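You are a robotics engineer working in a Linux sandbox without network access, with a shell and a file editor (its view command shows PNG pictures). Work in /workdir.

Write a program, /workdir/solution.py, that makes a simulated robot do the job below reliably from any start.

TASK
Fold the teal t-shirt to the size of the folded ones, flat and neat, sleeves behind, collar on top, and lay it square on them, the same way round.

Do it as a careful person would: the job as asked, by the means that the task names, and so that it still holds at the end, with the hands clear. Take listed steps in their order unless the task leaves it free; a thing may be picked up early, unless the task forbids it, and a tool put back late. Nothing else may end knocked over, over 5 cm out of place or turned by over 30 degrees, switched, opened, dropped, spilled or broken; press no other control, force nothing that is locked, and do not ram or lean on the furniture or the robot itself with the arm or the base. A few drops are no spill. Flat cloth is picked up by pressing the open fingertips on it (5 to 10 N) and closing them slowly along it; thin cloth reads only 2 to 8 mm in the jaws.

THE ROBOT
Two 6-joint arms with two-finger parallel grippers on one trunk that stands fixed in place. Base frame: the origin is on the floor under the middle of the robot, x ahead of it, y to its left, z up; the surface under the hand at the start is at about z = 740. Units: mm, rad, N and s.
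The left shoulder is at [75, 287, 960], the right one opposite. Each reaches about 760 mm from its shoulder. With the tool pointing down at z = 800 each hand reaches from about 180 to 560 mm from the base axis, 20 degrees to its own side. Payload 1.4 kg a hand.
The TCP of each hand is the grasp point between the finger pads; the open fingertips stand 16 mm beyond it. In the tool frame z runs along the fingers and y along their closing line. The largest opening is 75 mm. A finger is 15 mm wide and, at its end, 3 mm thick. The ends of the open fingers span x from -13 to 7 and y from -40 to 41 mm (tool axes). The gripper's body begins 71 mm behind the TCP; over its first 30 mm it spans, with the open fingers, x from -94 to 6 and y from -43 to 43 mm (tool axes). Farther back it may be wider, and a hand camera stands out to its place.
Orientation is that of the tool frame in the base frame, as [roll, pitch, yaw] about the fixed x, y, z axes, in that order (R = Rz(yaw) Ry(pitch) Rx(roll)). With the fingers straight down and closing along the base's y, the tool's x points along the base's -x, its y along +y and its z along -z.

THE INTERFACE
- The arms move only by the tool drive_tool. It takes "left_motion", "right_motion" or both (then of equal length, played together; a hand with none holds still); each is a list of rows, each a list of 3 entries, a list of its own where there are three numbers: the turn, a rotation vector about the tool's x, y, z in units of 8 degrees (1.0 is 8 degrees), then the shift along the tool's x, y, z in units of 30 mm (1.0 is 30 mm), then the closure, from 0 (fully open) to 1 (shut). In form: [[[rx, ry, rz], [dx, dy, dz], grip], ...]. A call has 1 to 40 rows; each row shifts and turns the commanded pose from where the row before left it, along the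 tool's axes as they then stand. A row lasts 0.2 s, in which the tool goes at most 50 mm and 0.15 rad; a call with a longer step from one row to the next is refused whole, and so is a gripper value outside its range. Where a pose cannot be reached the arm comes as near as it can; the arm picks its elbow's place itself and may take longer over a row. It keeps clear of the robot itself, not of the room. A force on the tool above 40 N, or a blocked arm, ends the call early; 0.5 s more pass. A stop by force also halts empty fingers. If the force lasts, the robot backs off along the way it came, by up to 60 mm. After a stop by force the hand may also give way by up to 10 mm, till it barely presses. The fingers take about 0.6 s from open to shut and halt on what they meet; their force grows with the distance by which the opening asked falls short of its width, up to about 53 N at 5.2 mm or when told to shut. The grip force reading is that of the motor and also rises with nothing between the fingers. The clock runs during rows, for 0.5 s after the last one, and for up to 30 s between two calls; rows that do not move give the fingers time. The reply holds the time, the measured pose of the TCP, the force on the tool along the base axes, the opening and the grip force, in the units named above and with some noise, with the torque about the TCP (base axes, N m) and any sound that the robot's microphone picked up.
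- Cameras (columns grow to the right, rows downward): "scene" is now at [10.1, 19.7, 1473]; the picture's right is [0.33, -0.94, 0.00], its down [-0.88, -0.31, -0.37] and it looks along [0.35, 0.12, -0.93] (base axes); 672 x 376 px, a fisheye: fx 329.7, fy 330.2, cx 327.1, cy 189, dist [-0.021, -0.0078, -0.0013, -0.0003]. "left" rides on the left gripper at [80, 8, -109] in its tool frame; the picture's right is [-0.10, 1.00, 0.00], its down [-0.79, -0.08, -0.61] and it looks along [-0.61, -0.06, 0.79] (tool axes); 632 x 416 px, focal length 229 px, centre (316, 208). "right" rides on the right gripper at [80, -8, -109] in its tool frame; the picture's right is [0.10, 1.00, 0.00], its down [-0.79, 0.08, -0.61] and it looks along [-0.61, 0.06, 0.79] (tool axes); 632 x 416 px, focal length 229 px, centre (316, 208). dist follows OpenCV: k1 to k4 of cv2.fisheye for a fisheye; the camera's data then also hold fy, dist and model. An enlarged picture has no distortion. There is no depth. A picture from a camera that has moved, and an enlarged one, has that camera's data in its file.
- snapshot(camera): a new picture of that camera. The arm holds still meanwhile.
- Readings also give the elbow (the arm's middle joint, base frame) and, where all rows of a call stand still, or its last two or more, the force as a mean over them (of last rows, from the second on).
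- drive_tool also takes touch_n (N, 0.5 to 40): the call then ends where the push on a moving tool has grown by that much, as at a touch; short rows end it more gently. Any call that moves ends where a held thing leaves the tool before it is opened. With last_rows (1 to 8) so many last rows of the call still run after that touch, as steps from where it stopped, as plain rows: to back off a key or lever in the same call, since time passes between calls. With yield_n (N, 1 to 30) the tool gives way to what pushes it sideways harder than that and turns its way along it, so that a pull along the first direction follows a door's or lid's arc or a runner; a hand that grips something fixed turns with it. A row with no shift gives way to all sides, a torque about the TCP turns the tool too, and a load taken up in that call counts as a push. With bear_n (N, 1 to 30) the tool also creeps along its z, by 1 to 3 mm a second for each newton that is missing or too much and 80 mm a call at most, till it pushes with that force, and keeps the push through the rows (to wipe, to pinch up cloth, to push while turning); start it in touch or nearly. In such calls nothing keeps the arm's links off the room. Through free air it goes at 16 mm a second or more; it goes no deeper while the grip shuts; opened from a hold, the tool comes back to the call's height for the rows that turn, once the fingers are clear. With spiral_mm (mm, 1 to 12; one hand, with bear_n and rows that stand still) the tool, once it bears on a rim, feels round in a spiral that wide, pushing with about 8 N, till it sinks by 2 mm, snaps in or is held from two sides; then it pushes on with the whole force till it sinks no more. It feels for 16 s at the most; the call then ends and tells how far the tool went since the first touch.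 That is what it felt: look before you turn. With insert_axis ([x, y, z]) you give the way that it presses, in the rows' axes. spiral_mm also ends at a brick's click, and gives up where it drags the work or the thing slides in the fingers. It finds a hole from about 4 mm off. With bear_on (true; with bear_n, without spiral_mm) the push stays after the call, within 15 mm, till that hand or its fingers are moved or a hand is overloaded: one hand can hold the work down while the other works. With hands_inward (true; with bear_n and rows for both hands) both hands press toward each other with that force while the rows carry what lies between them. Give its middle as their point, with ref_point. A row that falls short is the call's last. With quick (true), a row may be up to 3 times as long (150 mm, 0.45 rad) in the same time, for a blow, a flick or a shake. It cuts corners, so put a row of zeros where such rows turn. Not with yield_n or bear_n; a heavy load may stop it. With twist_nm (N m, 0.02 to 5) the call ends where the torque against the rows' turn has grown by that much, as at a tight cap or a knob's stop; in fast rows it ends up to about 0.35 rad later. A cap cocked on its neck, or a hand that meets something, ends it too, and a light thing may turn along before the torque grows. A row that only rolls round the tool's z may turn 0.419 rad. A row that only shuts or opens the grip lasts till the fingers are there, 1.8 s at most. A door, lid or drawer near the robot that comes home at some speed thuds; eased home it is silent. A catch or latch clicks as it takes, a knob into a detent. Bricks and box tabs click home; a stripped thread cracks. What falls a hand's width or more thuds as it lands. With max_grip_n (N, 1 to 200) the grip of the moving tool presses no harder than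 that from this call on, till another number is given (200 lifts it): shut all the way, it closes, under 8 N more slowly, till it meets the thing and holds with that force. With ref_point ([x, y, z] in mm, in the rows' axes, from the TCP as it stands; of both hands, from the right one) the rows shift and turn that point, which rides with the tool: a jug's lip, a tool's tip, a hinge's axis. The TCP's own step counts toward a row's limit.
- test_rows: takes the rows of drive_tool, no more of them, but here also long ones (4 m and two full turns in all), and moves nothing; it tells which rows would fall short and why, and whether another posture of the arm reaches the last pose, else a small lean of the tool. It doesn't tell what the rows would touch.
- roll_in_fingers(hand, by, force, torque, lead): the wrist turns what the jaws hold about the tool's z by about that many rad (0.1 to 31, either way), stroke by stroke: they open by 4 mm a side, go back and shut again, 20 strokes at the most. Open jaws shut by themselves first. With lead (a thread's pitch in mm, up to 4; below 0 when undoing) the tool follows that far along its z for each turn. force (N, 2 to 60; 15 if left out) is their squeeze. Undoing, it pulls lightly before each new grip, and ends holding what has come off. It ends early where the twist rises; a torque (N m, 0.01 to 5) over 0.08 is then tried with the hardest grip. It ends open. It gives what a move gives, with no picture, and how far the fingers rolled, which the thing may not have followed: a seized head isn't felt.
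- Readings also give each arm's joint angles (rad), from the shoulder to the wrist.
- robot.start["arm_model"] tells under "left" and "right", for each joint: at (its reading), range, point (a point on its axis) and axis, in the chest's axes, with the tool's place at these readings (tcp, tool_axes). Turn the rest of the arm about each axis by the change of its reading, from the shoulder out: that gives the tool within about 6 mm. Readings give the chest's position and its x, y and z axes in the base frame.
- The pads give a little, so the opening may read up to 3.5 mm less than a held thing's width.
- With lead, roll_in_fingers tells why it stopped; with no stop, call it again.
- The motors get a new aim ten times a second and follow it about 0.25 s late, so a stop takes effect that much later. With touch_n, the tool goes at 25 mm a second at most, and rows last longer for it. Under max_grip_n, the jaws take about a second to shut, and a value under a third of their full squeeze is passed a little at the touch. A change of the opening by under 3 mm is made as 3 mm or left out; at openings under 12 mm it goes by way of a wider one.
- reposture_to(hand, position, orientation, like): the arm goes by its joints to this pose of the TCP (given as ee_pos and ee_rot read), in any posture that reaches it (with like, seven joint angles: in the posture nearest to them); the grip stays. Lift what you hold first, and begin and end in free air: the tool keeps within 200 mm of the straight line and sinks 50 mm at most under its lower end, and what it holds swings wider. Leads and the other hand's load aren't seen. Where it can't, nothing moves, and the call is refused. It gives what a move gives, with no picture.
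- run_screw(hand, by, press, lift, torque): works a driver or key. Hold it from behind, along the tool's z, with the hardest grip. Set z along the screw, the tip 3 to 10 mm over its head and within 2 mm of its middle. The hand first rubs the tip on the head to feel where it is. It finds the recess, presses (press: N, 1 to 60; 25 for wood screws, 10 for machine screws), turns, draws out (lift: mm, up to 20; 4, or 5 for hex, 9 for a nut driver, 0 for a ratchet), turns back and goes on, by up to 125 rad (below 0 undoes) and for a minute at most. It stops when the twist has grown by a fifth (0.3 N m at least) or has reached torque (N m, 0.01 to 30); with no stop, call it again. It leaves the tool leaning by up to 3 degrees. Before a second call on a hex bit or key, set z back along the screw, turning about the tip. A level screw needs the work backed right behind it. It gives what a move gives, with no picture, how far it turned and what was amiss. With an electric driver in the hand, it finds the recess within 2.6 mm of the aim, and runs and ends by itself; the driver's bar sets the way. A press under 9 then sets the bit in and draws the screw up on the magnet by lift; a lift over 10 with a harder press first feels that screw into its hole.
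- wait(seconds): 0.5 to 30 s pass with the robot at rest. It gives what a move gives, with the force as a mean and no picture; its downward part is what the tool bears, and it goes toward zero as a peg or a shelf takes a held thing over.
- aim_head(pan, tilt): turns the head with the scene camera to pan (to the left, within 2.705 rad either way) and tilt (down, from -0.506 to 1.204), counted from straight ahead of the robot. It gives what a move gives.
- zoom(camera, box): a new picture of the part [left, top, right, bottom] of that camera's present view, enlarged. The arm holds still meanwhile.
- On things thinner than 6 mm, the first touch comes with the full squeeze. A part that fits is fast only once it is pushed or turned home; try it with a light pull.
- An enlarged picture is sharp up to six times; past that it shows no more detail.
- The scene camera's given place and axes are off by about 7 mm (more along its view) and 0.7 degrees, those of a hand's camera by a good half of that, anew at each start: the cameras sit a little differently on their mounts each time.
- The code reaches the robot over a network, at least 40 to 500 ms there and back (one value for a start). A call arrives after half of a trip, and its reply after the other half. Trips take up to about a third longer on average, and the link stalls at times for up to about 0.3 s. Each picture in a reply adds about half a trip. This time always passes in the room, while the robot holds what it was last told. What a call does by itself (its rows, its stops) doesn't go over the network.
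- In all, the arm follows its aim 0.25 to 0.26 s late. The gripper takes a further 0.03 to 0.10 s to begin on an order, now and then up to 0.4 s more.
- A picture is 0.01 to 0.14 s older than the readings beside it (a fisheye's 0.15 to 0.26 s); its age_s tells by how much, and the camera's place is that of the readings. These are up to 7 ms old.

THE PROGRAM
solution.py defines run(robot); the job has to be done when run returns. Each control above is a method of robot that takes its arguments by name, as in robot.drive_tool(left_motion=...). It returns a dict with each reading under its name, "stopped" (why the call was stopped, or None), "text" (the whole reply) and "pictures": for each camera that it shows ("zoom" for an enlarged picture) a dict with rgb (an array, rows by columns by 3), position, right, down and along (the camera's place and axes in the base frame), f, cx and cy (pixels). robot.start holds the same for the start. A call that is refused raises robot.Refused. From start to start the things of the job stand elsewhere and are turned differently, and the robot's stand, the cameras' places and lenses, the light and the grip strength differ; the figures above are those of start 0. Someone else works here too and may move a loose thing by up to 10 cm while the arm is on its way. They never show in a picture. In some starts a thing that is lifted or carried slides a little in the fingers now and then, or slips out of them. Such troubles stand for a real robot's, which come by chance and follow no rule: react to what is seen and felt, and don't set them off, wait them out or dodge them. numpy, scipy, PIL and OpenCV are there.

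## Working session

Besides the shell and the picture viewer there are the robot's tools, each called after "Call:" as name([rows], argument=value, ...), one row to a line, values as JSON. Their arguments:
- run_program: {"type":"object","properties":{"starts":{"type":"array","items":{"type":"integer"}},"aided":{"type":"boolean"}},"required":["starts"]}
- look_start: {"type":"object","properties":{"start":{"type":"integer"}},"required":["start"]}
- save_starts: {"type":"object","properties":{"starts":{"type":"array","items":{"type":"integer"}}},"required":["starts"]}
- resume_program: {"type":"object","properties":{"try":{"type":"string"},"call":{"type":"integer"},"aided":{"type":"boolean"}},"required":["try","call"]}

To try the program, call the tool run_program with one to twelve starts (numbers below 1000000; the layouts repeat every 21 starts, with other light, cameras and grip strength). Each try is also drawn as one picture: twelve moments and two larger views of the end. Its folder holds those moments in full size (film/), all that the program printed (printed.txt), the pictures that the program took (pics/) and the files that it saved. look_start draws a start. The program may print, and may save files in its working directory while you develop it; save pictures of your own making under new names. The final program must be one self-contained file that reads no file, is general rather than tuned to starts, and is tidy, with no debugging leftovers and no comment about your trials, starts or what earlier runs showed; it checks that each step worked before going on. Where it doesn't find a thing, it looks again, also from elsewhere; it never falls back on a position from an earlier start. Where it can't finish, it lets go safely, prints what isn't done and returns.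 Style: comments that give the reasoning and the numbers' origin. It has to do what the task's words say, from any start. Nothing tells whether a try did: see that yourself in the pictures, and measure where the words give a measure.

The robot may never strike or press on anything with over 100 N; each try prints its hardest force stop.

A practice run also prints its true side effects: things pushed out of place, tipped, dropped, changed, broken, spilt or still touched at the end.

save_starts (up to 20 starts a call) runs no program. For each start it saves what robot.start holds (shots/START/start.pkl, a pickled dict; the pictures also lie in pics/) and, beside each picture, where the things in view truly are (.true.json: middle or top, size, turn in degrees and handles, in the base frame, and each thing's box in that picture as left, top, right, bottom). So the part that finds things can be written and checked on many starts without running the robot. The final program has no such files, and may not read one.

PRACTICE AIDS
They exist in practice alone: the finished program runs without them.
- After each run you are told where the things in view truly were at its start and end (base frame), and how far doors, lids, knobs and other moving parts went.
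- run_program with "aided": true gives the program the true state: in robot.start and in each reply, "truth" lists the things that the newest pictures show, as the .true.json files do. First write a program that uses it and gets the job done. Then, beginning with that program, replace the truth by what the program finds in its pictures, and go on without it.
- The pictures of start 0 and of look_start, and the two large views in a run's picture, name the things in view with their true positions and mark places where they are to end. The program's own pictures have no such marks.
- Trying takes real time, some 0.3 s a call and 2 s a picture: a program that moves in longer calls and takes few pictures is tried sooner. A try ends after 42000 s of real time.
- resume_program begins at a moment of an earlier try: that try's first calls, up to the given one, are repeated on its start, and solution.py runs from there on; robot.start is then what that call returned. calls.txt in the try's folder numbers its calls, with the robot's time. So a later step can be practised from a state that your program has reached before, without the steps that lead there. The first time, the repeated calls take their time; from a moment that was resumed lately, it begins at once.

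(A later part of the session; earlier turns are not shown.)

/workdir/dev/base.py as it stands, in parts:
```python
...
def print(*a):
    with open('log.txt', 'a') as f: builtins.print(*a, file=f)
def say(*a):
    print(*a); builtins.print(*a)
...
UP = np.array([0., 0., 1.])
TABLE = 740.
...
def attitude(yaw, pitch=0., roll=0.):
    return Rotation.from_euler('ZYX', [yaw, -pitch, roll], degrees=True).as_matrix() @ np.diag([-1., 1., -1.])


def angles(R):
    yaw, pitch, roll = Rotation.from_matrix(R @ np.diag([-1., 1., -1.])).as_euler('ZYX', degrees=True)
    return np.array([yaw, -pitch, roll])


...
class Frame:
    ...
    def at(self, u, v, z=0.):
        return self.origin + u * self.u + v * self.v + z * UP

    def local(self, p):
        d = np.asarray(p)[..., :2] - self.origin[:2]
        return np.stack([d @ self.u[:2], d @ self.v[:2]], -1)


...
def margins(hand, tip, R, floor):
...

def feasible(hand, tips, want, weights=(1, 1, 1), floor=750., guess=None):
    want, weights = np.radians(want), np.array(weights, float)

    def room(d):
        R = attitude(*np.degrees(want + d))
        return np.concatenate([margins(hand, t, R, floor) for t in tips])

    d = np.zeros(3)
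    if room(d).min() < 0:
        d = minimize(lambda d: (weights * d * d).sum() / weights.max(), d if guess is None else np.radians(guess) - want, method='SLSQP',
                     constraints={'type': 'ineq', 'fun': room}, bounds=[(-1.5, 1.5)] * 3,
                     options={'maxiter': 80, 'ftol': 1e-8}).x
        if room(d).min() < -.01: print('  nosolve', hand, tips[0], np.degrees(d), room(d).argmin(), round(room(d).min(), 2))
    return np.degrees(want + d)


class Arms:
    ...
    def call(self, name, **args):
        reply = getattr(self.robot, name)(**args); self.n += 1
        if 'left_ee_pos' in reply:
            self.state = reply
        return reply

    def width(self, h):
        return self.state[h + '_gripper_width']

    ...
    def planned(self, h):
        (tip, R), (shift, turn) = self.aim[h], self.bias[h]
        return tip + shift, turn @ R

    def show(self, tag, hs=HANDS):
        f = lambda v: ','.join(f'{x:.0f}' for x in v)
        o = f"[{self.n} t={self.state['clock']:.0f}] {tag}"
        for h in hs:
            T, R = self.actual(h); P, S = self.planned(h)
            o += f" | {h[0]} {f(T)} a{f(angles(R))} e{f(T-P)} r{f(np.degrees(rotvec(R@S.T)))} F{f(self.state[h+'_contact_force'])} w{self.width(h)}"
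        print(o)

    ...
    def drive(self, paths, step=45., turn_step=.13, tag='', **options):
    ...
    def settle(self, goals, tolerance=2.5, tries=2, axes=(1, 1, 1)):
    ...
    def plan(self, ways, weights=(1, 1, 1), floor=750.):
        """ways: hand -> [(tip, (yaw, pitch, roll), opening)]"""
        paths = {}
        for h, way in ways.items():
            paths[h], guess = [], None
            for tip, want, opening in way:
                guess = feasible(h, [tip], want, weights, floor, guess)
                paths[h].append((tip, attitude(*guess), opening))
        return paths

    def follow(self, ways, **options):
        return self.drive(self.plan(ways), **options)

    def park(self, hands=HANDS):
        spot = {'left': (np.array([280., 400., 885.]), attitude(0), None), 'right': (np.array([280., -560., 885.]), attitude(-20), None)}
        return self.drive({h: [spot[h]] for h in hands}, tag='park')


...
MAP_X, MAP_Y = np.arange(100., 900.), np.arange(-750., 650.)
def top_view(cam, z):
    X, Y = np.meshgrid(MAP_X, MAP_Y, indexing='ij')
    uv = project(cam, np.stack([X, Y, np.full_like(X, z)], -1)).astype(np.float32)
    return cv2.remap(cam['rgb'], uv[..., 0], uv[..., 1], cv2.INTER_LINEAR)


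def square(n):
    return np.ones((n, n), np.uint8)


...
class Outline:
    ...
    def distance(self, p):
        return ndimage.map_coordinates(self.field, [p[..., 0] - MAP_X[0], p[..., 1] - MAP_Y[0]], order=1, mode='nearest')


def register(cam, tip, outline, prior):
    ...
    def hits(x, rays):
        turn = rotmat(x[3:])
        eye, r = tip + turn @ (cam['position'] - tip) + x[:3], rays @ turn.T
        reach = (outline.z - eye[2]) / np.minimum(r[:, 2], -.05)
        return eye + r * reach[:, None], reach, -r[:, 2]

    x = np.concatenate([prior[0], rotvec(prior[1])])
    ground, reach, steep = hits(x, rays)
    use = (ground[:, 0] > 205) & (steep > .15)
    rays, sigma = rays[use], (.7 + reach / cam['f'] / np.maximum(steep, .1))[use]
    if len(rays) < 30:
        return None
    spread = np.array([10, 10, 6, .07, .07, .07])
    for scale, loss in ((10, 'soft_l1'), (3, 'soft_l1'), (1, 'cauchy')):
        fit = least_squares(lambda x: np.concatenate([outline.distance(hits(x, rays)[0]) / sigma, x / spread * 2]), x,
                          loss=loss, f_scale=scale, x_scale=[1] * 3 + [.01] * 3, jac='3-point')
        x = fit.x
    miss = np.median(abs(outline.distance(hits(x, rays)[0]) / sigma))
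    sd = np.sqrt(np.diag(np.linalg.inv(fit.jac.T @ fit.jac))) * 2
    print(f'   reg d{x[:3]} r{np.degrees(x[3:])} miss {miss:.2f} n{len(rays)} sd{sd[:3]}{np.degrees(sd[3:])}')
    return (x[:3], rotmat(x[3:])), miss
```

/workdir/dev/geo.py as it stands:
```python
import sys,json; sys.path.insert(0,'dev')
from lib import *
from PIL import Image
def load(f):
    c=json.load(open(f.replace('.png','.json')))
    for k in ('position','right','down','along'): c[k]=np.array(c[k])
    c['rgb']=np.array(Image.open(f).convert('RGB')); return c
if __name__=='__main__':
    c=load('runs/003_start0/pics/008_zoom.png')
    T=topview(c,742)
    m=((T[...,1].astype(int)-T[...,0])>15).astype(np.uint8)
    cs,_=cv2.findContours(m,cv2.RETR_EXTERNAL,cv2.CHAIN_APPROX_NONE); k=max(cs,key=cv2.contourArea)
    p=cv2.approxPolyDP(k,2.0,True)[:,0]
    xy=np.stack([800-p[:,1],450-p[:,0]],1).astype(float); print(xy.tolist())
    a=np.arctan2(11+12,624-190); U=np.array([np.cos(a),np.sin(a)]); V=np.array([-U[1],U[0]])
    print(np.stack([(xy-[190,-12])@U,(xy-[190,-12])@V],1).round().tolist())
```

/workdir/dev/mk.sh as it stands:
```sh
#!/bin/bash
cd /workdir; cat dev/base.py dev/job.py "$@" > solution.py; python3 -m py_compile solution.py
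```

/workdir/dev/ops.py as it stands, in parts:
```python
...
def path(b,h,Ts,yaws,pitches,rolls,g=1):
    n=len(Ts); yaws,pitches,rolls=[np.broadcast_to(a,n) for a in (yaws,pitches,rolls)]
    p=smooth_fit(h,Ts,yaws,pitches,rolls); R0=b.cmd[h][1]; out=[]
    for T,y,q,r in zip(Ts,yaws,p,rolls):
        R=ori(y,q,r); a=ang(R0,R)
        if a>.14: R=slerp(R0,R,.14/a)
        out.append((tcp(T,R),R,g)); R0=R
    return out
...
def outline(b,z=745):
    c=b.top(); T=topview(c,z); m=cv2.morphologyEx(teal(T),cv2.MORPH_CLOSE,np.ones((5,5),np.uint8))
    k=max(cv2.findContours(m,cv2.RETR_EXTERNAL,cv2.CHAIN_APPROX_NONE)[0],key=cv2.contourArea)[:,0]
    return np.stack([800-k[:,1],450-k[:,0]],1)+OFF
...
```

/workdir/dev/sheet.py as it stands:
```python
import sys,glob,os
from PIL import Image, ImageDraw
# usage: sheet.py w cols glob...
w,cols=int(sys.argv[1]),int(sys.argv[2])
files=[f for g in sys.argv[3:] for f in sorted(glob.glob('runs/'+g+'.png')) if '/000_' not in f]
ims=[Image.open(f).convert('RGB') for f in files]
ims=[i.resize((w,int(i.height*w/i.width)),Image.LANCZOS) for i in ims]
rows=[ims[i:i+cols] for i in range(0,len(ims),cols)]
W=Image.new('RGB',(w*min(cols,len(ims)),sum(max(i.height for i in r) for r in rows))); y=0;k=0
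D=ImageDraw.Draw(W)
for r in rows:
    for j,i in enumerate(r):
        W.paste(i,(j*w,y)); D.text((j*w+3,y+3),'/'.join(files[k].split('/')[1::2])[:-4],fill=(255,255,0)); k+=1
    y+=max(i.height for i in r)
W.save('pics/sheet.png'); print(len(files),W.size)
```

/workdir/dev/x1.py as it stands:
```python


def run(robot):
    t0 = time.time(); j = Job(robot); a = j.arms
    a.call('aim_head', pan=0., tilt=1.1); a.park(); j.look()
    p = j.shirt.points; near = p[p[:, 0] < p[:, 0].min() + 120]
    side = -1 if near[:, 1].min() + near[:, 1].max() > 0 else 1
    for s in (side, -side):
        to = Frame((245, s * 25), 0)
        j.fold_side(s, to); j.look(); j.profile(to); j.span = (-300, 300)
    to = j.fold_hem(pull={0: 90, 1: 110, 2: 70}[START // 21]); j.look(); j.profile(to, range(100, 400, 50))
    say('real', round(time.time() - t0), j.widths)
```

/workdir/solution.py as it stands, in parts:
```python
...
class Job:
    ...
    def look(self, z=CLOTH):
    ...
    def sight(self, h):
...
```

Call:
run_program(starts=[0,7,34,40,46,58])

```text
start 0: the program ran to its end; ended at 104 s after 54 calls; force stops 0; side effects: none; picture: runs/015_start0/film.png
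truly, at the start (base frame, mm): teal t-shirt middle [421.0, 0.0, 742.0], its own corners (two of the hem, then the upper outer ends) [[199.0, -178.0, 742.0], [181.0, 154.0, 742.0], [523.0, 258.0, 743.0], [549.0, -246.0, 743.0]], the middle of its top edge [624.0, 11.0, 742.0], 100% lying open; folded white t-shirt middle [336.0, -409.0, 771.0], turned -73.0 degrees; folded yellow t-shirt middle [346.0, -398.0, 750.0], turned -75.0 degrees
truly, at the end (base frame, mm): teal t-shirt middle [435.0, 5.0, 750.0], its own corners (two of the hem, then the upper outer ends) [[329.0, 37.0, 752.0], [539.0, -16.0, 746.0], [467.0, -3.0, 763.0], [471.0, -204.0, 741.0]], the middle of its top edge [555.0, 40.0, 742.0], 41% lying open; folded white t-shirt middle [336.0, -409.0, 771.0], turned -73.0 degrees; folded yellow t-shirt middle [346.0, -398.0, 750.0], turned -75.0 degrees
 u -38.0 422.0 -142:96 -151:87 -209:83 -222:84 -86:82
 u -40.0 405.0 -111:76 -125:99 -168:118 -184:129 -19:105
 u 88.0 329.0 -112:55 -155:132 -187:137 -163:139 -59:139
real 787 [[2.5, 3.6], [0.0, 3.6], [3.6, 0.0]]

start 7: the program ran to its end; ended at 109 s after 60 calls; force stops 0; side effects: none; picture: runs/015_start7/film.png
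truly, at the start (base frame, mm): teal t-shirt middle [527.0, 133.0, 742.0], its own corners (two of the hem, then the upper outer ends) [[305.0, -46.0, 742.0], [287.0, 287.0, 742.0], [628.0, 391.0, 743.0], [655.0, -113.0, 743.0]], the middle of its top edge [730.0, 143.0, 742.0], 100% lying open; folded white t-shirt middle [458.0, -290.0, 771.0], turned -103.0 degrees; folded yellow t-shirt middle [468.0, -291.0, 750.0], turned -105.0 degrees
truly, at the end (base frame, mm): teal t-shirt middle [417.0, -65.0, 751.0], its own corners (two of the hem, then the upper outer ends) [[533.0, -74.0, 757.0], [290.0, -97.0, 755.0], [494.0, 139.0, 742.0], [467.0, -43.0, 759.0]], the middle of its top edge [549.0, -116.0, 742.0], 47% lying open; folded white t-shirt middle [444.0, -302.0, 771.0], turned -110.0 degrees; folded yellow t-shirt middle [453.0, -299.0, 750.0], turned -113.0 degrees
 u 6.0 443.0 -104:163 -102:160 -98:156 -101:228 -107:151
 u 11.0 437.0 -193:66 -186:60 -169:57 -158:140 -153:80
 u 27.0 325.0 -140:74 -147:118 -158:147 -167:159 -147:68
real 673 [[3.2, 3.4], [0.0, 0.0], [0.0, 3.0]]

start 34: the program ran to its end; ended at 105 s after 52 calls; force stops 1, the hardest at 53 N; side effects: none; picture: runs/015_start34/film.png
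truly, at the start (base frame, mm): teal t-shirt middle [421.0, 100.0, 742.0], its own corners (two of the hem, then the upper outer ends) [[199.0, -78.0, 742.0], [181.0, 255.0, 742.0], [523.0, 359.0, 743.0], [549.0, -146.0, 743.0]], the middle of its top edge [624.0, 111.0, 742.0], 100% lying open; folded white t-shirt middle [276.0, -231.0, 771.0], turned -88.0 degrees; folded yellow t-shirt middle [286.0, -227.0, 750.0], turned -91.0 degrees
truly, at the end (base frame, mm): teal t-shirt middle [425.0, 9.0, 752.0], its own corners (two of the hem, then the upper outer ends) [[525.0, -41.0, 750.0], [510.0, 70.0, 763.0], [459.0, -8.0, 754.0], [457.0, 48.0, 745.0]], the middle of its top edge [546.0, 27.0, 742.0], 32% lying open; folded white t-shirt middle [278.0, -254.0, 771.0], turned -93.0 degrees; folded yellow t-shirt middle [288.0, -254.0, 750.0], turned -95.0 degrees
 u -14.0 437.0 -110:164 -108:168 -101:171 -98:265 -98:138
 u -3.0 441.0 -112:117 -111:115 -104:110 -101:110 -102:109
 u 81.0 326.0 -92:112 -90:126 -88:130 -82:133 -77:117
real 789 [[3.8, 2.2], [2.7, 0.0], [3.1, 2.5]]

start 40: the program ran to its end; ended at 137 s after 55 calls; force stops 0; side effects: none; picture: runs/015_start40/film.png
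truly, at the start (base frame, mm): teal t-shirt middle [416.0, -50.0, 742.0], its own corners (two of the hem, then the upper outer ends) [[199.0, -235.0, 742.0], [172.0, 97.0, 742.0], [510.0, 210.0, 743.0], [551.0, -293.0, 743.0]], the middle of its top edge [618.0, -34.0, 742.0], 100% lying open; folded white t-shirt middle [324.0, -491.0, 771.0], turned -79.0 degrees; folded yellow t-shirt middle [335.0, -479.0, 750.0], turned -82.0 degrees
truly, at the end (base frame, mm): teal t-shirt middle [433.0, -16.0, 753.0], its own corners (two of the hem, then the upper outer ends) [[483.0, -81.0, 783.0], [521.0, 16.0, 751.0], [485.0, -28.0, 748.0], [481.0, -29.0, 760.0]], the middle of its top edge [564.0, -4.0, 742.0], 35% lying open; folded white t-shirt middle [324.0, -491.0, 771.0], turned -79.0 degrees; folded yellow t-shirt middle [335.0, -479.0, 750.0], turned -82.0 degrees
 u -33.0 402.0 -153:104 -154:103 -208:101 -203:100 -54:58
 u -42.0 389.0 -111:119 -91:122 -82:126 -65:131
 u 71.0 321.0 -93:121 -90:126 -85:128 -79:130 -65:129
real 909 [[3.0, 3.4], [2.8, 3.6], [2.0, 1.8]]

start 46: the program ran to its end; ended at 131 s after 52 calls; force stops 0; side effects: none; picture: runs/015_start46/film.png
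truly, at the start (base frame, mm): teal t-shirt middle [501.0, 118.0, 742.0], its own corners (two of the hem, then the upper outer ends) [[291.0, -75.0, 742.0], [252.0, 256.0, 742.0], [586.0, 382.0, 743.0], [644.0, -119.0, 743.0]], the middle of its top edge [702.0, 141.0, 742.0], 100% lying open; folded white t-shirt middle [415.0, -307.0, 771.0], turned -93.0 degrees; folded yellow t-shirt middle [425.0, -308.0, 750.0], turned -96.0 degrees
truly, at the end (base frame, mm): teal t-shirt middle [454.0, 1.0, 751.0], its own corners (two of the hem, then the upper outer ends) [[588.0, -58.0, 742.0], [575.0, 56.0, 742.0], [471.0, -19.0, 754.0], [459.0, 40.0, 748.0]], the middle of its top edge [552.0, 19.0, 742.0], 32% lying open; folded white t-shirt middle [415.0, -307.0, 771.0], turned -93.0 degrees; folded yellow t-shirt middle [425.0, -308.0, 750.0], turned -96.0 degrees
 u 4.0 450.0 -105:165 -104:166 -103:165 -104:243 -112:171
 u -12.0 438.0 -97:111 -101:111 -101:107 -108:103 -114:98
 u 114.0 352.0 -87:125 -85:131 -86:137 -86:117 -85:73
real 879 [[2.5, 2.7], [1.8, 3.3], [2.1, 4.0]]

start 58: the program ran to its end; ended at 121 s after 52 calls; force stops 0; side effects: none; picture: runs/015_start58/film.png
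truly, at the start (base frame, mm): teal t-shirt middle [471.0, 0.0, 742.0], its own corners (two of the hem, then the upper outer ends) [[249.0, -178.0, 742.0], [231.0, 154.0, 742.0], [573.0, 258.0, 743.0], [599.0, -246.0, 743.0]], the middle of its top edge [674.0, 11.0, 742.0], 100% lying open; folded white t-shirt middle [381.0, -400.0, 771.0], turned -85.0 degrees; folded yellow t-shirt middle [393.0, -392.0, 750.0], turned -87.0 degrees
truly, at the end (base frame, mm): teal t-shirt middle [456.0, -14.0, 752.0], its own corners (two of the hem, then the upper outer ends) [[568.0, -27.0, 745.0], [577.0, 14.0, 742.0], [460.0, -52.0, 752.0], [472.0, 26.0, 749.0]], the middle of its top edge [560.0, -16.0, 741.0], 28% lying open; folded white t-shirt middle [381.0, -400.0, 771.0], turned -85.0 degrees; folded yellow t-shirt middle [393.0, -392.0, 750.0], turned -87.0 degrees
 u -11.0 438.0 -161:104 -163:104 -164:102 -256:100 -138:97
 u -10.0 441.0 -104:90 -104:96 -99:100 -95:101 -92:101
 u 125.0 350.0 -94:108 -94:103 -96:99 -96:97 -69:-63
real 822 [[2.9, 3.1], [3.1, 4.4], [4.7, 3.6]]
```

```bash
cd /workdir; python3 dev/tops.py 015 6 0.55 '[1,2,4]' 170 720 -270 270
```

```text
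(909, 1782, 3)
```

View /workdir/pics/sheet.png

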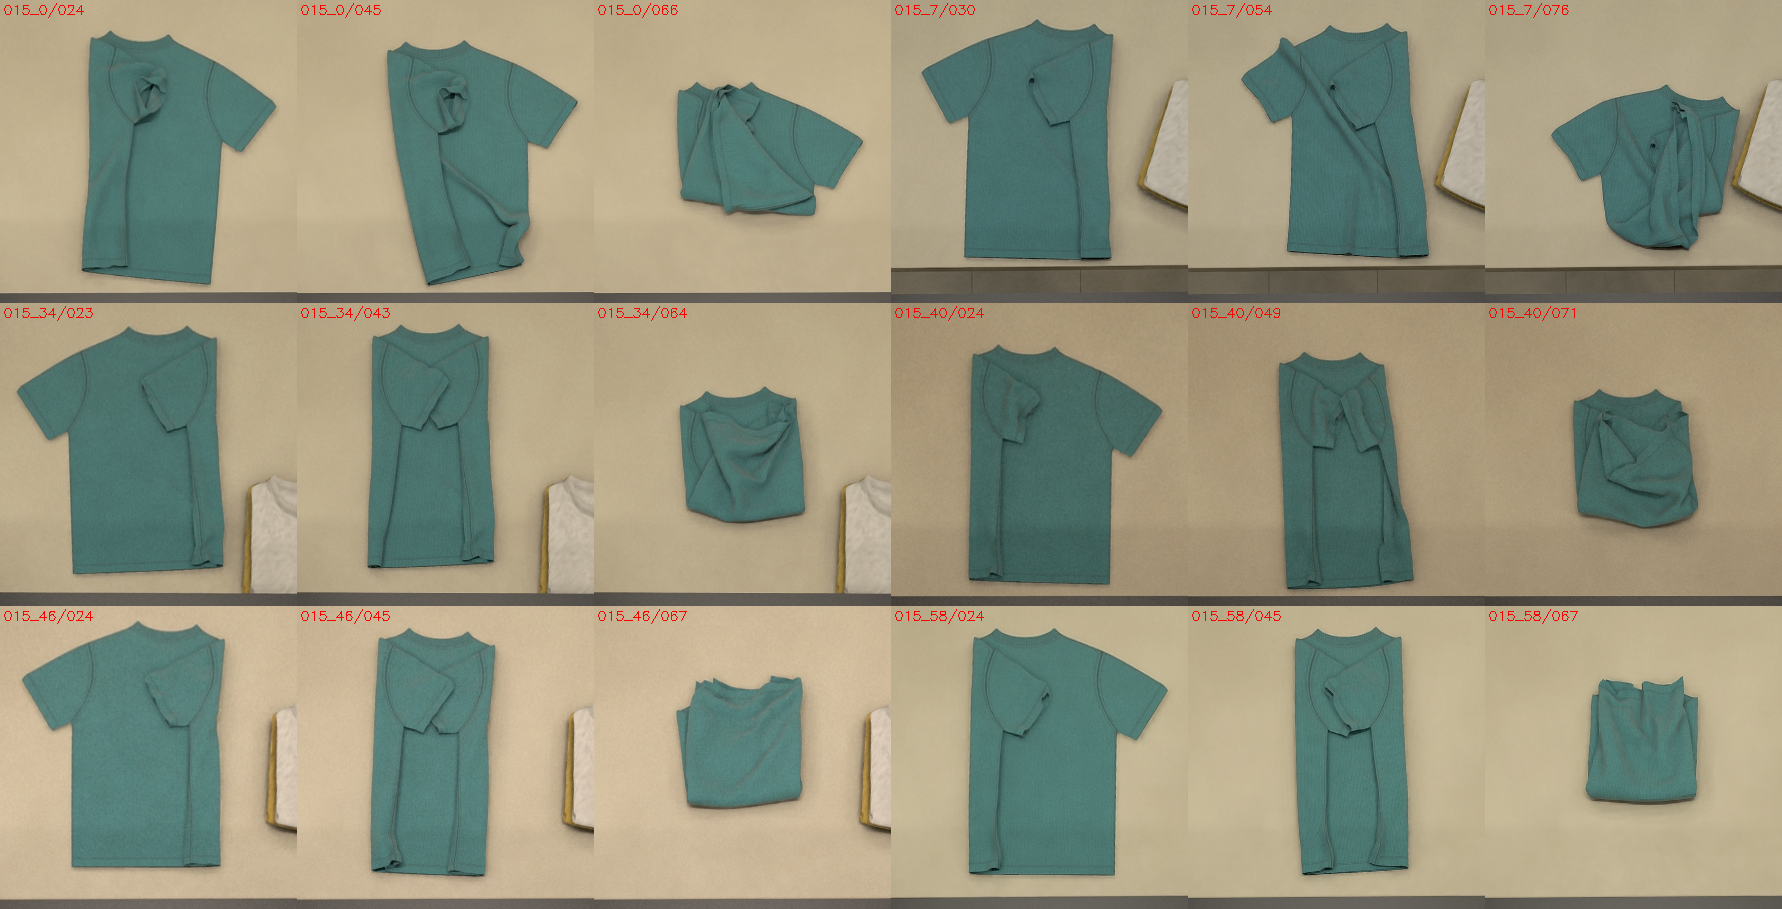

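```bash
cd /workdir; for s in 0 7 34; do echo == $s; grep -v -E "^\[.*\] (drag|fold|away|over|up) \|.*xxxx" runs/015_start$s/log.txt | cut -c1-190 | head -24; done
```

```text
== 0
  frame [200.3 -19.6   0. ] 3.2 tip [329.7 257.6] top 443.0
   reg d[ 1.1 -1.4 10.4] r[-2.5 -2.  -0.5] miss 0.18 n173 sd[1.2 0.8 1.4][0.4 0.8 0.4]
   reg d[5.6 4.1 0.6] r[ 7.2 -7.4  1.5] miss 0.16 n54 sd[7.  1.7 6.2][1.3 1.4 0.6]
[8 t=10] near | l 506,242,771 a2,0,-1 e-1,1,15 r-1,-0,-1 F-5,0,1 w40.0 | r 235,147,771 a-0,-11,5 e4,6,15 r4,-5,1 F-2,-3,0 w40.0
    ! right hand out of reach, approached as far as the arm can: row 2 (row 2: joint 4 at its end (1 is at the shoulder); short by 4.0 mm and 0.017 rad)
[9 t=10] settle | l 513,239,771 a3,1,-0 e5,-2,0 r-0,-1,-0 F-6,1,1 w40.0 | r 232,143,770 a-1,-12,4 e1,3,-1 r4,-4,1 F-2,-3,1 w40.0
    ! right hand out of reach, approached as far as the arm can: row 1 (row 1: joint 4 at its end (1 is at the shoulder); short by 5.0 mm and 0.105 rad)
[10 t=11] settle | l 507,241,772 a4,-0,0 e-0,0,1 r0,0,0 F-3,0,-0 w40.0 | r 231,139,768 a-1,-12,4 e-1,-1,-2 r3,-3,1 F-1,-1,1 w40.0
    ! right hand out of reach, approached as far as the arm can: row 1 (row 1: joint 4 at its end (1 is at the shoulder); short by 1.0 mm and 0.087 rad)
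   landed left [-3.9  0.9 10.6] [ 3.7 -0.7  0.4] [ 3.2 -0.   0. ]
   landed right [-9.3 -5.1  8.5] [ -1.4 -13.3   2.8] [ -2.6 -15.3   0.5]
[12 t=27] PINCH | l 502,239,752 a4,-1,-0 e0,0,0 r0,0,0 F1,-1,9 w2.5 | r 211,136,751 a-2,-16,3 e0,0,0 r0,0,0 F2,0,10 w3.6
  lean 35 -10
[14 t=29] drag | l 558,250,756 a1,6,-0 e-3,2,-6 r0,1,1 F3,-0,1 w2.5 | r 268,156,748 a0,-10,32 e4,-6,-14 r-2,-2,-1 F3,4,-1 w3.2
[16 t=34] fold | l 561,33,773 a1,19,-8 e1,9,-15 r2,0,-0 F0,-0,-2 w2.5 | r 267,103,776 a0,-9,35 e10,4,-13 r-0,-4,-1 F2,2,-2 w3.2
 u -38.0 422.0 -142:96 -151:87 -209:83 -222:84 -86:82
  frame [220.7  53.1   0. ] -4.8 tip [ 332.3 -256.2] top 446.0
[21 t=44] over | r 526,-230,793 a-5,4,1 e2,-15,4 r1,-4,-0 F-4,-1,0 w40.3 | l 256,-108,778 a-5,-10,-1 e8,-0,-11 r-1,-2,-1 F-3,2,0 w40.3
    ! right hand out of reach, approached as far as the arm can: row 12 (row 12: joint 4 at its end (1 is at the shoulder); short by 25.0 mm and 0.017 rad)
   reg d[33.5  0.1 18.9] r[ 0.  -8.6  1.6] miss 0.11 n148 sd[2.9 1.9 3.9][1.2 2.  0.4]
   reg d[ 0.3 -9.1  0.9] r[-5.2 -1.8 -0.7] miss 0.19 n233 sd[0.7 1.4 5. ][1.4 0.6 0.3]
   landed right [-1.1  2.7 18.4] [-5.  -0.   0.4] [-4.8  0.1  0. ]
   landed left [-3.4  0.3  2.2] [ -4.5 -13.1  -0.5] [ -4.6 -12.9  -0. ]
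[28 t=60] PINCH | r 524,-209,762 a-5,0,1 e0,0,0 r0,0,0 F-2,1,9 w0.0 | l 235,-103,747 a-4,-15,0 e0,0,0 r0,0,0 F4,-3,10 w3.6
== 7
  frame [293.7 126.4   0. ] 3.6 tip [ 330.9 -256.5] top 440.0
   reg d[-7.9  8.7  8.8] r[ 2.8 -0.9  0.1] miss 0.20 n192 sd[0.9 0.8 1.2][0.2 0.6 0.5]
   reg d[-9.  -4.4  2.4] r[-3.3 -2.8 -0.5] miss 0.18 n243 sd[1.4 1.  4.5][0.6 0.5 0.3]
   landed right [16.2  4.2  5.8] [ 3.1 33.4  1.5] [ 4.3 31.1  0.1]
   landed left [-2.7  3.5  0.6] [ 4.  -0.8  0.3] [ 3.6 -0.   0. ]
[11 t=20] pinch | r 658,-87,749 a2,35,3 e11,4,-1 r1,-2,-0 F0,1,10 w4.6 | l 339,-21,746 a4,-1,2 e-2,5,1 r1,1,-0 F-4,4,7 w4.8
    ! right hand out of reach, approached as far as the arm can: row 12 (row 12: the arm is stretched; short by 0.0 mm and 0.0 rad)
[12 t=21] pinch | r 660,-86,749 a2,36,3 e2,1,-1 r0,-1,0 F-3,1,8 w3.2 | l 339,-20,746 a4,-1,2 e-0,0,0 r-0,0,0 F3,-2,10 w3.4
    ! right hand out of reach, approached as far as the arm can: row 4 (row 4: the arm is stretched; short by 0.0 mm and 0.0 rad)
[13 t=23] PINCH | r 658,-86,749 a3,35,3 e0,0,0 r0,0,0 F-2,2,12 w3.2 | l 339,-21,746 a4,-1,1 e0,0,0 r0,0,0 F1,1,10 w3.4
   test: right hand would fall short: row 10, 11, 12, 13, 14 (row 10: the arm can't take that pose from this posture; short by 24.0 mm and 0.017 rad; another posture of the arm reaches the l
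   test: right hand would fall short: row 10, 11, 12, 13, 14 (row 10: the arm can't take that pose from this posture; short by 24.0 mm and 0.017 rad; another posture of the arm reaches the l
   test: right hand would fall short: row 10, 11, 12, 13, 14 (row 10: the arm can't take that pose from this posture; short by 24.0 mm and 0.017 rad; another posture of the arm reaches the l
   test: right hand would fall short: row 10, 11, 12, 13, 14 (row 10: the arm can't take that pose from this posture; short by 24.0 mm and 0.017 rad; another posture of the arm reaches the l
  lean 50 -20
[18 t=29] drag | l 285,-155,750 a1,-18,-49 e4,2,-12 r1,-2,0 F1,0,2 w3.4 | r 584,-250,755 a-0,11,-1 e-12,-8,-7 r-2,3,-0 F1,1,-1 w3.0
[19 t=30] fold | l 286,-150,778 a1,-18,-50 e5,-45,-1 r-0,-2,1 F2,-1,-3 w3.4 | r 589,-226,823 a1,15,-0 e-6,-188,44 r-10,10,-1 F-1,-0,0 w3.0
    ! right hand out of reach, approached as far as the arm can: row 5 (row 5: the arm can't take that pose from this posture; short by 18.0 mm and 0.017 rad)
[20 t=32] fold | l 282,-106,779 a-0,-20,-50 e1,-1,-0 r0,-0,-0 F1,-2,-2 w3.4 | r 585,-40,769 a-1,22,9 e-10,-3,-10 r-1,3,0 F3,1,-2 w3.0
 u 6.0 443.0 -104:163 -102:160 -98:156 -101:228 -107:151
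  frame [252.9 -27.9   0. ] -1.8 tip [331.  252.2] top 434.0
[25 t=46] over | l 564,205,788 a-3,11,-1 e-19,6,-1 r-1,3,-1 F4,-1,-1 w40.3 | r 300,113,799 a-2,-1,1 e2,-16,10 r1,1,-1 F-3,-5,1 w40.2
    ! left hand out of reach, approached as far as the arm can: row 16 (row 16: the arm can't take that pose from this posture; short by 21.0 mm and 0.017 rad)
    ! right hand out of reach, approached as far as the arm can: row 16 (row 16: the arm would meet the other arm; short by 21.0 mm and 0.017 rad)
== 34
  frame [197.5  76.9   0. ] 2.6 tip [ 338.1 -257.7] top 449.0
   reg d[  6.6 -18.2   5.2] r[-0.7  1.1  2.2] miss 0.18 n177 sd[1.5 0.8 1.7][0.5 0.9 0.5]
   reg d[ 1.5 -6.1 -1.1] r[ 1.5 -0.5  0.8] miss 0.16 n131 sd[4.4 0.7 5.1][0.5 0.6 0.4]
   landed right [2.7 0.5 3. ] [ 2.1  7.  -0.1] [2.6 7.  0. ]
   landed left [-5.  -2.6  0.4] [  1.8 -14.   -0.7] [  2.4 -13.3   0. ]
[11 t=27] PINCH | r 542,-145,747 a2,7,1 e0,0,0 r0,0,0 F-0,0,10 w3.8 | l 233,-77,745 a2,-16,-0 e0,0,0 r0,0,0 F1,1,10 w2.2
  lean 35 -10
[13 t=29] drag | l 279,-162,754 a-0,-8,-34 e5,1,-8 r1,-2,-0 F0,1,2 w2.0 | r 574,-247,754 a-1,10,0 e-6,-2,-8 r-1,1,-1 F-1,0,-1 w3.8
[15 t=35] fold | l 276,-100,776 a0,-10,-35 e8,-5,-11 r-0,-3,1 F-0,0,-1 w2.0 | r 583,-38,775 a-1,23,9 e2,-8,-13 r-3,-1,0 F-2,-1,-1 w3.8
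 u -14.0 437.0 -110:164 -108:168 -101:171 -98:265 -98:138
  frame [237.1 -27.6   0. ] 1.8 tip [333.5 256.4] top 445.0
   reg d[  8.3 -11.9  -3.2] r[ 0.6 -0.2  2.2] miss 0.19 n167 sd[1.6 1.  2. ][0.6 1.3 0.4]
   reg d[  7.9 -21.7   8.1] r[ 2.5 -1.6  2.9] miss 0.25 n249 sd[1.1 1.7 6. ][1.3 0.5 0.3]
[23 t=48] near | l 556,218,753 a2,8,-1 e1,-6,-3 r-1,-1,1 F6,-1,-1 w40.0 | r 277,135,756 a1,-3,2 e5,4,0 r2,-2,0 F-0,-0,11 w39.6
    ! right hand out of reach, approached as far as the arm can: row 2 (row 2: joint 4 at its end (1 is at the shoulder); short by 9.0 mm and 0.017 rad)
   landed left [-2.7  1.3 -4.5] [1.5 5.8 0.1] [ 1.8  7.  -0. ]
   landed right [-0.1 -1.4  9.3] [ 0.5 -5.2  0.6] [ 0.5 -5.5  0.2]
[27 t=56] PINCH | l 553,222,738 a1,5,-0 e0,0,0 r0,0,0 F-6,0,8 w2.7 | r 263,123,759 a0,-8,-1 e0,0,0 r0,0,0 F3,0,18 w0.0
  lean 35 -10
[29 t=58] drag | l 568,250,756 a0,8,0 e-0,4,-6 r1,0,0 F-3,0,0 w2.7 | r 273,150,745 a0,-9,33 e-2,-7,-17 r-2,-1,1 F2,3,1 w0.0
[31 t=63] fold | l 574,32,780 a2,21,-9 e4,7,-8 r2,-2,-0 F-4,2,0 w2.7 | r 277,106,774 a0,-9,35 e5,-1,-18 r-2,-2,-0 F-0,-0,-2 w0.0
 u -3.0 441.0 -112:117 -111:115 -104:110 -101:110 -102:109
  strip [245.   26.6   0. ] 0.41779197142675384 440.6419162527366 229.06941549353422
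   reg d[9.9 3.5 8.3] r[4.9 2.  1.4] miss 0.41 n164 sd[ 3.1  8.9 11.3][1.9 0.7 1. ]
```

```bash
cd /workdir
sed -n 5,16p runs/015_start58/calls.txt; tail -2 runs/015_start58/calls.txt; grep -B1 -i "stopped" runs/015_start34/log.txt | cut -c1-250
cat >> dev/base.py <<'E'


PILE_TOP = 782.


def find_pile(cam):
    view = top_view(cam, PILE_TOP - 9)
    f = cv2.GaussianBlur(view, (5, 5), 0).astype(np.float32) + 1
    red, blue = f[..., 0], f[..., 2]
    table = red > .75 * np.percentile(red[red > 5], 90)
    pale = (blue / red > 1.11 * np.median((blue / red)[table])) & (red > .55 * np.median(red[table]))
    pale = cv2.morphologyEx(cv2.morphologyEx(pale.astype(np.uint8), cv2.MORPH_CLOSE, square(5)), cv2.MORPH_OPEN, square(15))
    best = None
    for rim in cv2.findContours(pale, cv2.RETR_EXTERNAL, cv2.CHAIN_APPROX_NONE)[0]:
        p = np.stack([MAP_X[rim[:, 0, 1]], MAP_Y[rim[:, 0, 0]]], 1)
        centre, size, angle = cv2.minAreaRect(p.astype(np.float32))
        fill = cv2.contourArea(rim) / (size[0] * size[1] + 1)
        if 150 < min(size) and max(size) < 290 and fill > .8 and (best is None or fill > best[0]):
            f = Frame(centre, (angle + 45) % 90 - 45)
            best = fill, f, np.ptp(f.local(p), axis=0)
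    return best, view, pale
E
dev/mk.sh dev/x1.py; python3 - <<'E'
import sys; sys.path.insert(0,'dev')
from geo import load
import solution as S, glob, numpy as np, cv2, json
ims=[]
for f in sorted(glob.glob('runs/01[345]*/pics/003_scene.png')):
    n=int(f.split('start')[1].split('/')[0]); t=[t for t in json.load(open(f'shots/{n%21}/pics/000_scene.true.json'))['things'] if 'white' in t['name']][0]
    b,v,p=S.find_pile(load(f))
    print(n,n%21,b and (round(b[0],2),b[1].origin[:2]-t['centre'][:2],round(b[1].angle-t['yaw']-90,1),b[2]))
    if '015' in f or '013' in f:
        v=v.copy(); v[cv2.morphologyEx(p,cv2.MORPH_GRADIENT,np.ones((2,2),np.uint8))>0]=(255,0,0); ims.append(cv2.resize(v[:560,80:700][::-1,::-1],None,fx=.6,fy=.6,interpolation=cv2.INTER_AREA))
cv2.imwrite('pics/sheet.png',np.vstack([np.hstack(ims[k:k+4]) for k in (0,5)])[...,::-1])
E
```

```text
5 10.7 s drive_tool
6 11.2 s snapshot
7 11.8 s snapshot
8 13.8 s drive_tool
9 15.2 s drive_tool
10 17.4 s drive_tool
11 22.8 s drive_tool
12 23.5 s test_rows
13 25.6 s drive_tool
14 30.2 s drive_tool
15 31.4 s drive_tool
16 34.4 s drive_tool
51 120.5 s drive_tool
52 121.0 s zoom
    ! stops so far: 1, the hardest at 53 N
    ! stopped in row 4 (right hand): the force on the tool passed its limit at 53 N (the readings are from after the stop); the commanded pose is now the measured one
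0 0 (0.91, array([  5.3, -15.7]), 2.2, array([222.1, 180.3]))
19 19 (0.91, array([-18.2, -20.9]), -0.5, array([220.8, 178.8]))
7 7 (0.92, array([-3.1,  8.1]), 2.6, array([213.7, 175.6]))
100 16 (0.93, array([  5.6, -10.4]), 1.6, array([217.6, 176.2]))
121 16 (0.92, array([-6.2,  3.3]), 1.9, array([213.2, 171.2]))
142 16 (0.92, array([ -3.7, -12.5]), 1.9, array([223. , 181.1]))
16 16 (0.93, array([-7.3, -1.2]), 2.0, array([214. , 173.9]))
163 16 (0.91, array([-4. , -3.3]), 2.1, array([217.9, 177.4]))
184 16 (0.92, array([ -2.9, -18.8]), 2.6, array([219. , 178.3]))
205 16 (0.92, array([  0.1, -10.3]), 2.1, array([219.7, 178.7]))
226 16 (0.92, array([-22.3, -12.5]), 0.6, array([217.2, 179.2]))
247 16 (0.92, array([ 6.7, -2.9]), 2.1, array([216.7, 176.1]))
37 16 (0.93, array([-3.6,  6.1]), 1.5, array([215.3, 176. ]))
58 16 (0.92, array([ 4.7, -7. ]), 1.7, array([217.5, 177.8]))
79 16 (0.93, array([1.1, 4.4]), 1.3, array([215.3, 174.2]))
0 0 (0.91, array([  5.5, -15.8]), 2.4, array([222.2, 179.9]))
34 13 (0.93, array([ 10.3, -13.9]), -0.7, array([202. , 178.9]))
40 19 (0.91, array([-5.4, 27.4]), 1.7, array([211.2, 168.7]))
46 4 (0.92, array([ 1. , -5.8]), 1.8, array([218.2, 175.7]))
58 16 (0.92, array([ 5.6, -7.4]), 2.0, array([218.6, 177.5]))
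7 7 (0.92, array([-3.1,  8.1]), 2.6, array([213.7, 175.6]))
```

View /workdir/pics/sheet.png

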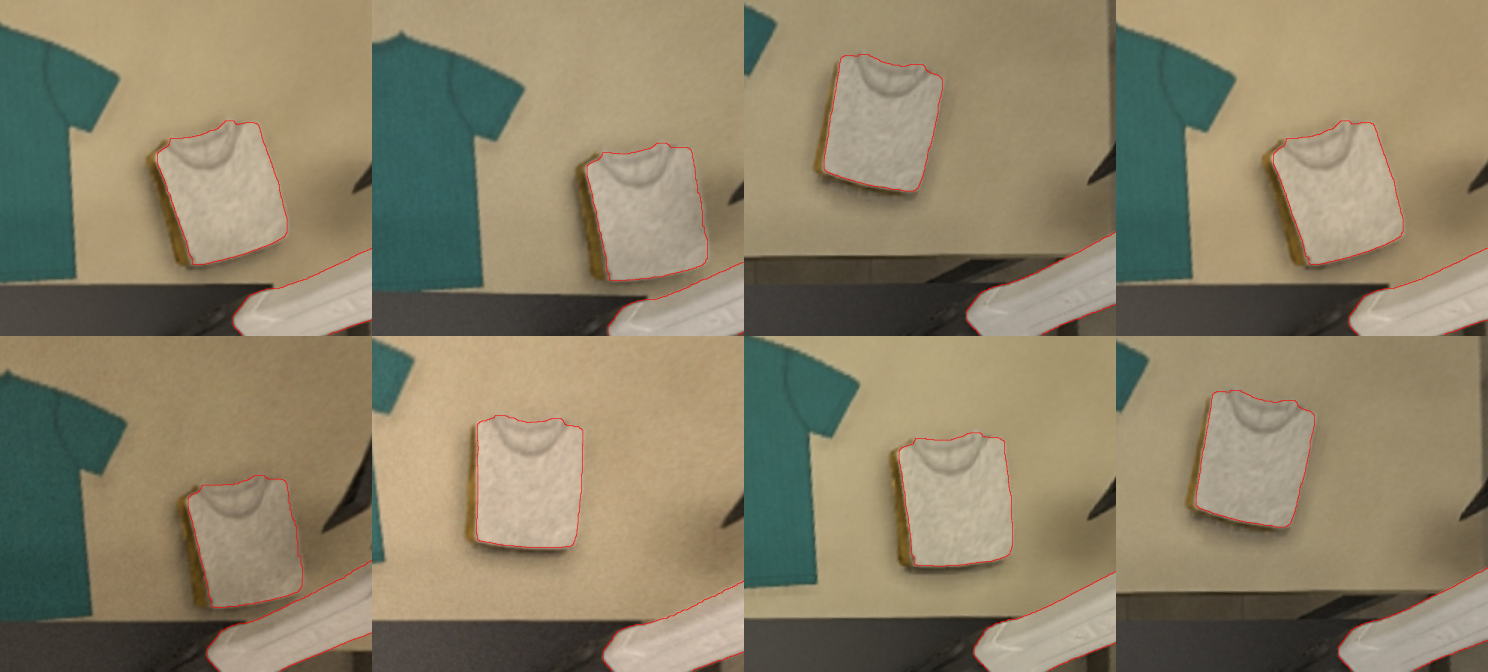

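```bash
cd /workdir; python3 - <<'E'
s=open('dev/base.py').read()
s=s.replace("(np.array([280., -560., 885.]), attitude(-20), None)","(np.array([200., -640., 885.]), attitude(-50), None)")
# solve reach in the motors' frame
s=s.replace("def feasible(hand, tips, want, weights=(1, 1, 1), floor=750., guess=None):","def feasible(hand, tips, want, weights=(1, 1, 1), floor=750., guess=None, bias=None):")
s=s.replace("""        return np.concatenate([margins(hand, t, R, floor) for t in tips])""","""        return np.concatenate([margins(hand, t - shift, turn.T @ R, floor) for t in tips])""")
s=s.replace("""    want, weights = np.radians(want), np.array(weights, float)
""","""    want, weights = np.radians(want), np.array(weights, float)
    shift, turn = bias or (np.zeros(3), np.eye(3))
""")
s=s.replace("feasible(h, [tip], want, weights, floor, guess)","feasible(h, [tip], want, weights, floor, guess, self.bias[h])")
i=s.index("    spread = np.array([10, 10, 6"); j=s.index("    miss = np.median")
s=s[:i]+'''    spread, expect = np.array([15, 15, 5, .05, .05, .05]), np.array([0, 0, 4, 0, 0, 0])
    share = np.sqrt(40 / max(len(rays), 120))
    for scale in (30, 10, 3, 1.5, 1):
        weight = share / sigma / np.hypot(1, outline.distance(hits(x, rays)[0]) / sigma / scale)
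        fit = least_squares(lambda x: np.concatenate([outline.distance(hits(x, rays)[0]) * weight, (x - expect) / spread]), x,
                            x_scale=spread, jac='3-point', max_nfev=15)
        x = fit.x
'''+s[j:]
s=s.replace("fit.jac))) * 2","fit.jac)))")
open('dev/base.py','w').write(s)
E
cat > dev/x2.py <<'E'


def packet_frame(j):
    p = j.shirt.points
    (x, y), _, angle = cv2.minAreaRect(p.astype(np.float32))
    f = Frame((x, y), (angle + 45) % 90 - 45); uv = f.local(p)
    f = Frame(f.at(np.median(uv[(abs(uv[:, 1]) < 50) & (uv[:, 0] < 0), 0]), 0), f.angle)
    return f, np.ptp(f.local(p), axis=0)


def carry(j, tilt=25., width=60., behind=8.):
    a = j.arms; h = 'right'
    a.park(); j.span = (-620, 250); j.look(752); cam = a.call('snapshot', camera='scene')['pictures']['scene']
    _, pile, size = find_pile(cam)[0]
    f, (length, wide) = packet_frame(j); say('packet', f.origin, round(f.angle), length, wide, 'pile', pile.origin, pile.angle)
    R = attitude(f.angle + 90, 0, -tilt)
    up_dir = R[:, 1] * np.sign(R[:, 1] @ f.u)
    tip = f.at(-behind, 0, TABLE) + up_dir * width / 2
    a.drive({h: [(tip + 120 * UP, R, width), (tip + 60 * UP, R, width)]}); j.sight(h)
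    a.drive({h: [(tip + 15 * UP, R, width)]}, step=20); a.settle({h: (tip + 15 * UP, R)}, axes=(1, 1, 0))
    a.drive({h: [(*a.planned(h), width)] * 6}, bear_n=8); a.show('landed', [h]); a.call('snapshot', camera=h)
    a.drive({h: [(*a.planned(h), w) for w in (*np.linspace(width, 0, 15)[1:], 0, 0)]}, bear_n=8); a.show('shut', [h]); a.call('snapshot', camera=h)
    say('w', a.width(h))
    T0 = a.planned(h)[0]; hang = length - 25
    top = T0 + f.u * 60; top[2] = TABLE + hang + 25
    way = [(T0 + (top - T0) * [t * t, t * t, t], (f.angle + 90, 0, -tilt), 0) for t in np.linspace(0, 1, 14)[1:]]
    hub = np.array([290., -130., top[2] + 10])
    way += [(top + (hub - top) * t, (f.angle + 90, 0, -tilt * (1 - t)), 0) for t in np.linspace(0, 1, 8)[1:]]
    a.follow({h: way}); a.show('hub', [h]); a.call('snapshot', camera='scene')
    a.follow({h: [(hub, (y, 0, 0), 0) for y in np.linspace(f.angle + 90, -60, 24)[1:]]}); a.show('turned', [h]); a.call('snapshot', camera='scene')
    far = pile.at(size[0] / 2 + 30, 0, PILE_TOP + hang + 20); yaw = pile.angle - 90
    way = [(hub + (far - hub) * [t, t, min(1, 3 * t)], (-60 + (yaw + 60) * t, 0, 20 * t), 0) for t in np.linspace(0, 1, 16)[1:]]
    way += [(far - UP * 55 * t, (yaw, 0, 20), 0) for t in (.3, .6, 1)]
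    a.follow({h: way}); a.show('far', [h]); a.call('snapshot', camera='scene')
    start, end = way[-1][0], pile.at(-length / 2 + 22, 0, PILE_TOP + 18)
    way = [(start + (end - start) * [np.sin(t), np.sin(t), 1 - np.cos(t)] * .5 + (end - start) * t / np.pi, (yaw, 0, 20 + 15 * t / 1.57), 0) for t in np.linspace(0, np.pi / 2, 22)[1:]]
    a.follow({h: way}); a.settle({h: (end, a.planned(h)[1])}); a.show('laid', [h]); a.call('snapshot', camera=h)
    T, R = a.planned(h)
    a.drive({h: [(T, R, w) for w in (10, 20, 30, 40)]})
    a.follow({h: [(T - R[:, 2] * d, angles(R), 40) for d in (15, 30, 45, 60)] + [(T - R[:, 2] * 60 + 60 * UP, angles(R), 40)]})
    a.park(); j.look(795)


def run(robot):
    j = Job(robot); carry(j)
E
dev/mk.sh dev/x2.py; python3 - <<'E'
import solution as S, numpy as np
for z in (960,1000,1030):
  for yaw in (0,90):
    print(z,yaw,[r for r in range(180,500,10) if S.margins('right',np.array([60.+r,-300,z]),S.attitude(yaw),750).min()>0][-1:])
E
```

```text
960 0 [360]
960 90 [400]
1000 0 [250]
1000 90 [290]
1030 0 []
1030 90 []
```

Call:
resume_program(try="015_start58", call=52)

```text
start 58: the program ran to its end; ended at 181 s after 25 calls; force stops 0; side effects: none; picture: runs/016_start58/film.png
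truly, at the start (base frame, mm): teal t-shirt middle [471.0, 0.0, 742.0], its own corners (two of the hem, then the upper outer ends) [[249.0, -178.0, 742.0], [231.0, 154.0, 742.0], [573.0, 258.0, 743.0], [599.0, -246.0, 743.0]], the middle of its top edge [674.0, 11.0, 742.0], 100% lying open; folded white t-shirt middle [381.0, -400.0, 771.0], turned -85.0 degrees; folded yellow t-shirt middle [393.0, -392.0, 750.0], turned -87.0 degrees
truly, at the end (base frame, mm): teal t-shirt middle [356.0, -395.0, 796.0], its own corners (two of the hem, then the upper outer ends) [[466.0, -277.0, 777.0], [465.0, -441.0, 792.0], [359.0, -352.0, 801.0], [373.0, -430.0, 803.0]], the middle of its top edge [456.0, -382.0, 783.0], 29% lying open; folded white t-shirt middle [380.0, -400.0, 771.0], turned -85.0 degrees; folded yellow t-shirt middle [393.0, -392.0, 750.0], turned -87.0 degrees
packet [366.8 -12.7   0. ] -1 222.99632892289802 200.0332202169669 pile [ 386.8 -407.6    0. ] 7.3737664222717285
w 8.6
```

```bash
cd /workdir; cut -c1-200 runs/016_start58/log.txt; ls runs/016_start58/pics | grep png | tr '\n' ' '; python3 dev/sheet.py 480 3 '016*/pics/*'
```

```text
packet [366.8 -12.7   0. ] -1 222.99632892289802 200.0332202169669 pile [ 386.8 -407.6    0. ] 7.3737664222717285
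   reg d[ 3.7 -6.2  1.2] r[-1.5 -0.5 -1. ] miss 0.61 n213 sd[0.7 1.4 2.2][0.8 0.6 0.5]
[9 t=137] landed | r 391,-12,756 a89,-0,-25 e0,0,0 r0,0,0 F-6,-1,11 w60.3
[11 t=148] shut | r 405,-9,746 a90,0,-27 e0,0,0 r0,0,0 F-4,-1,9 w8.6
w 8.6
[13 t=154] hub | r 298,-131,966 a89,0,1 e8,-1,-7 r0,1,-0 F1,2,-1 w8.1
[15 t=161] turned | r 293,-133,966 a-57,-1,-2 e3,-3,-7 r0,2,3 F3,1,0 w7.0
[17 t=166] far | r 524,-390,923 a-83,-1,16 e-1,0,-22 r1,4,0 F4,-2,1 w6.8
[20 t=173] laid | r 297,-419,798 a-82,-0,35 e1,2,-9 r2,2,0 F1,-1,-1 w6.5
069_zoom.png 071_scene.png 072_zoom.png 073_scene.png 075_right.png 080_right.png 083_right.png 085_scene.png 087_scene.png 089_scene.png 092_right.png 097_zoom.png 12 (1440, 1590)
```

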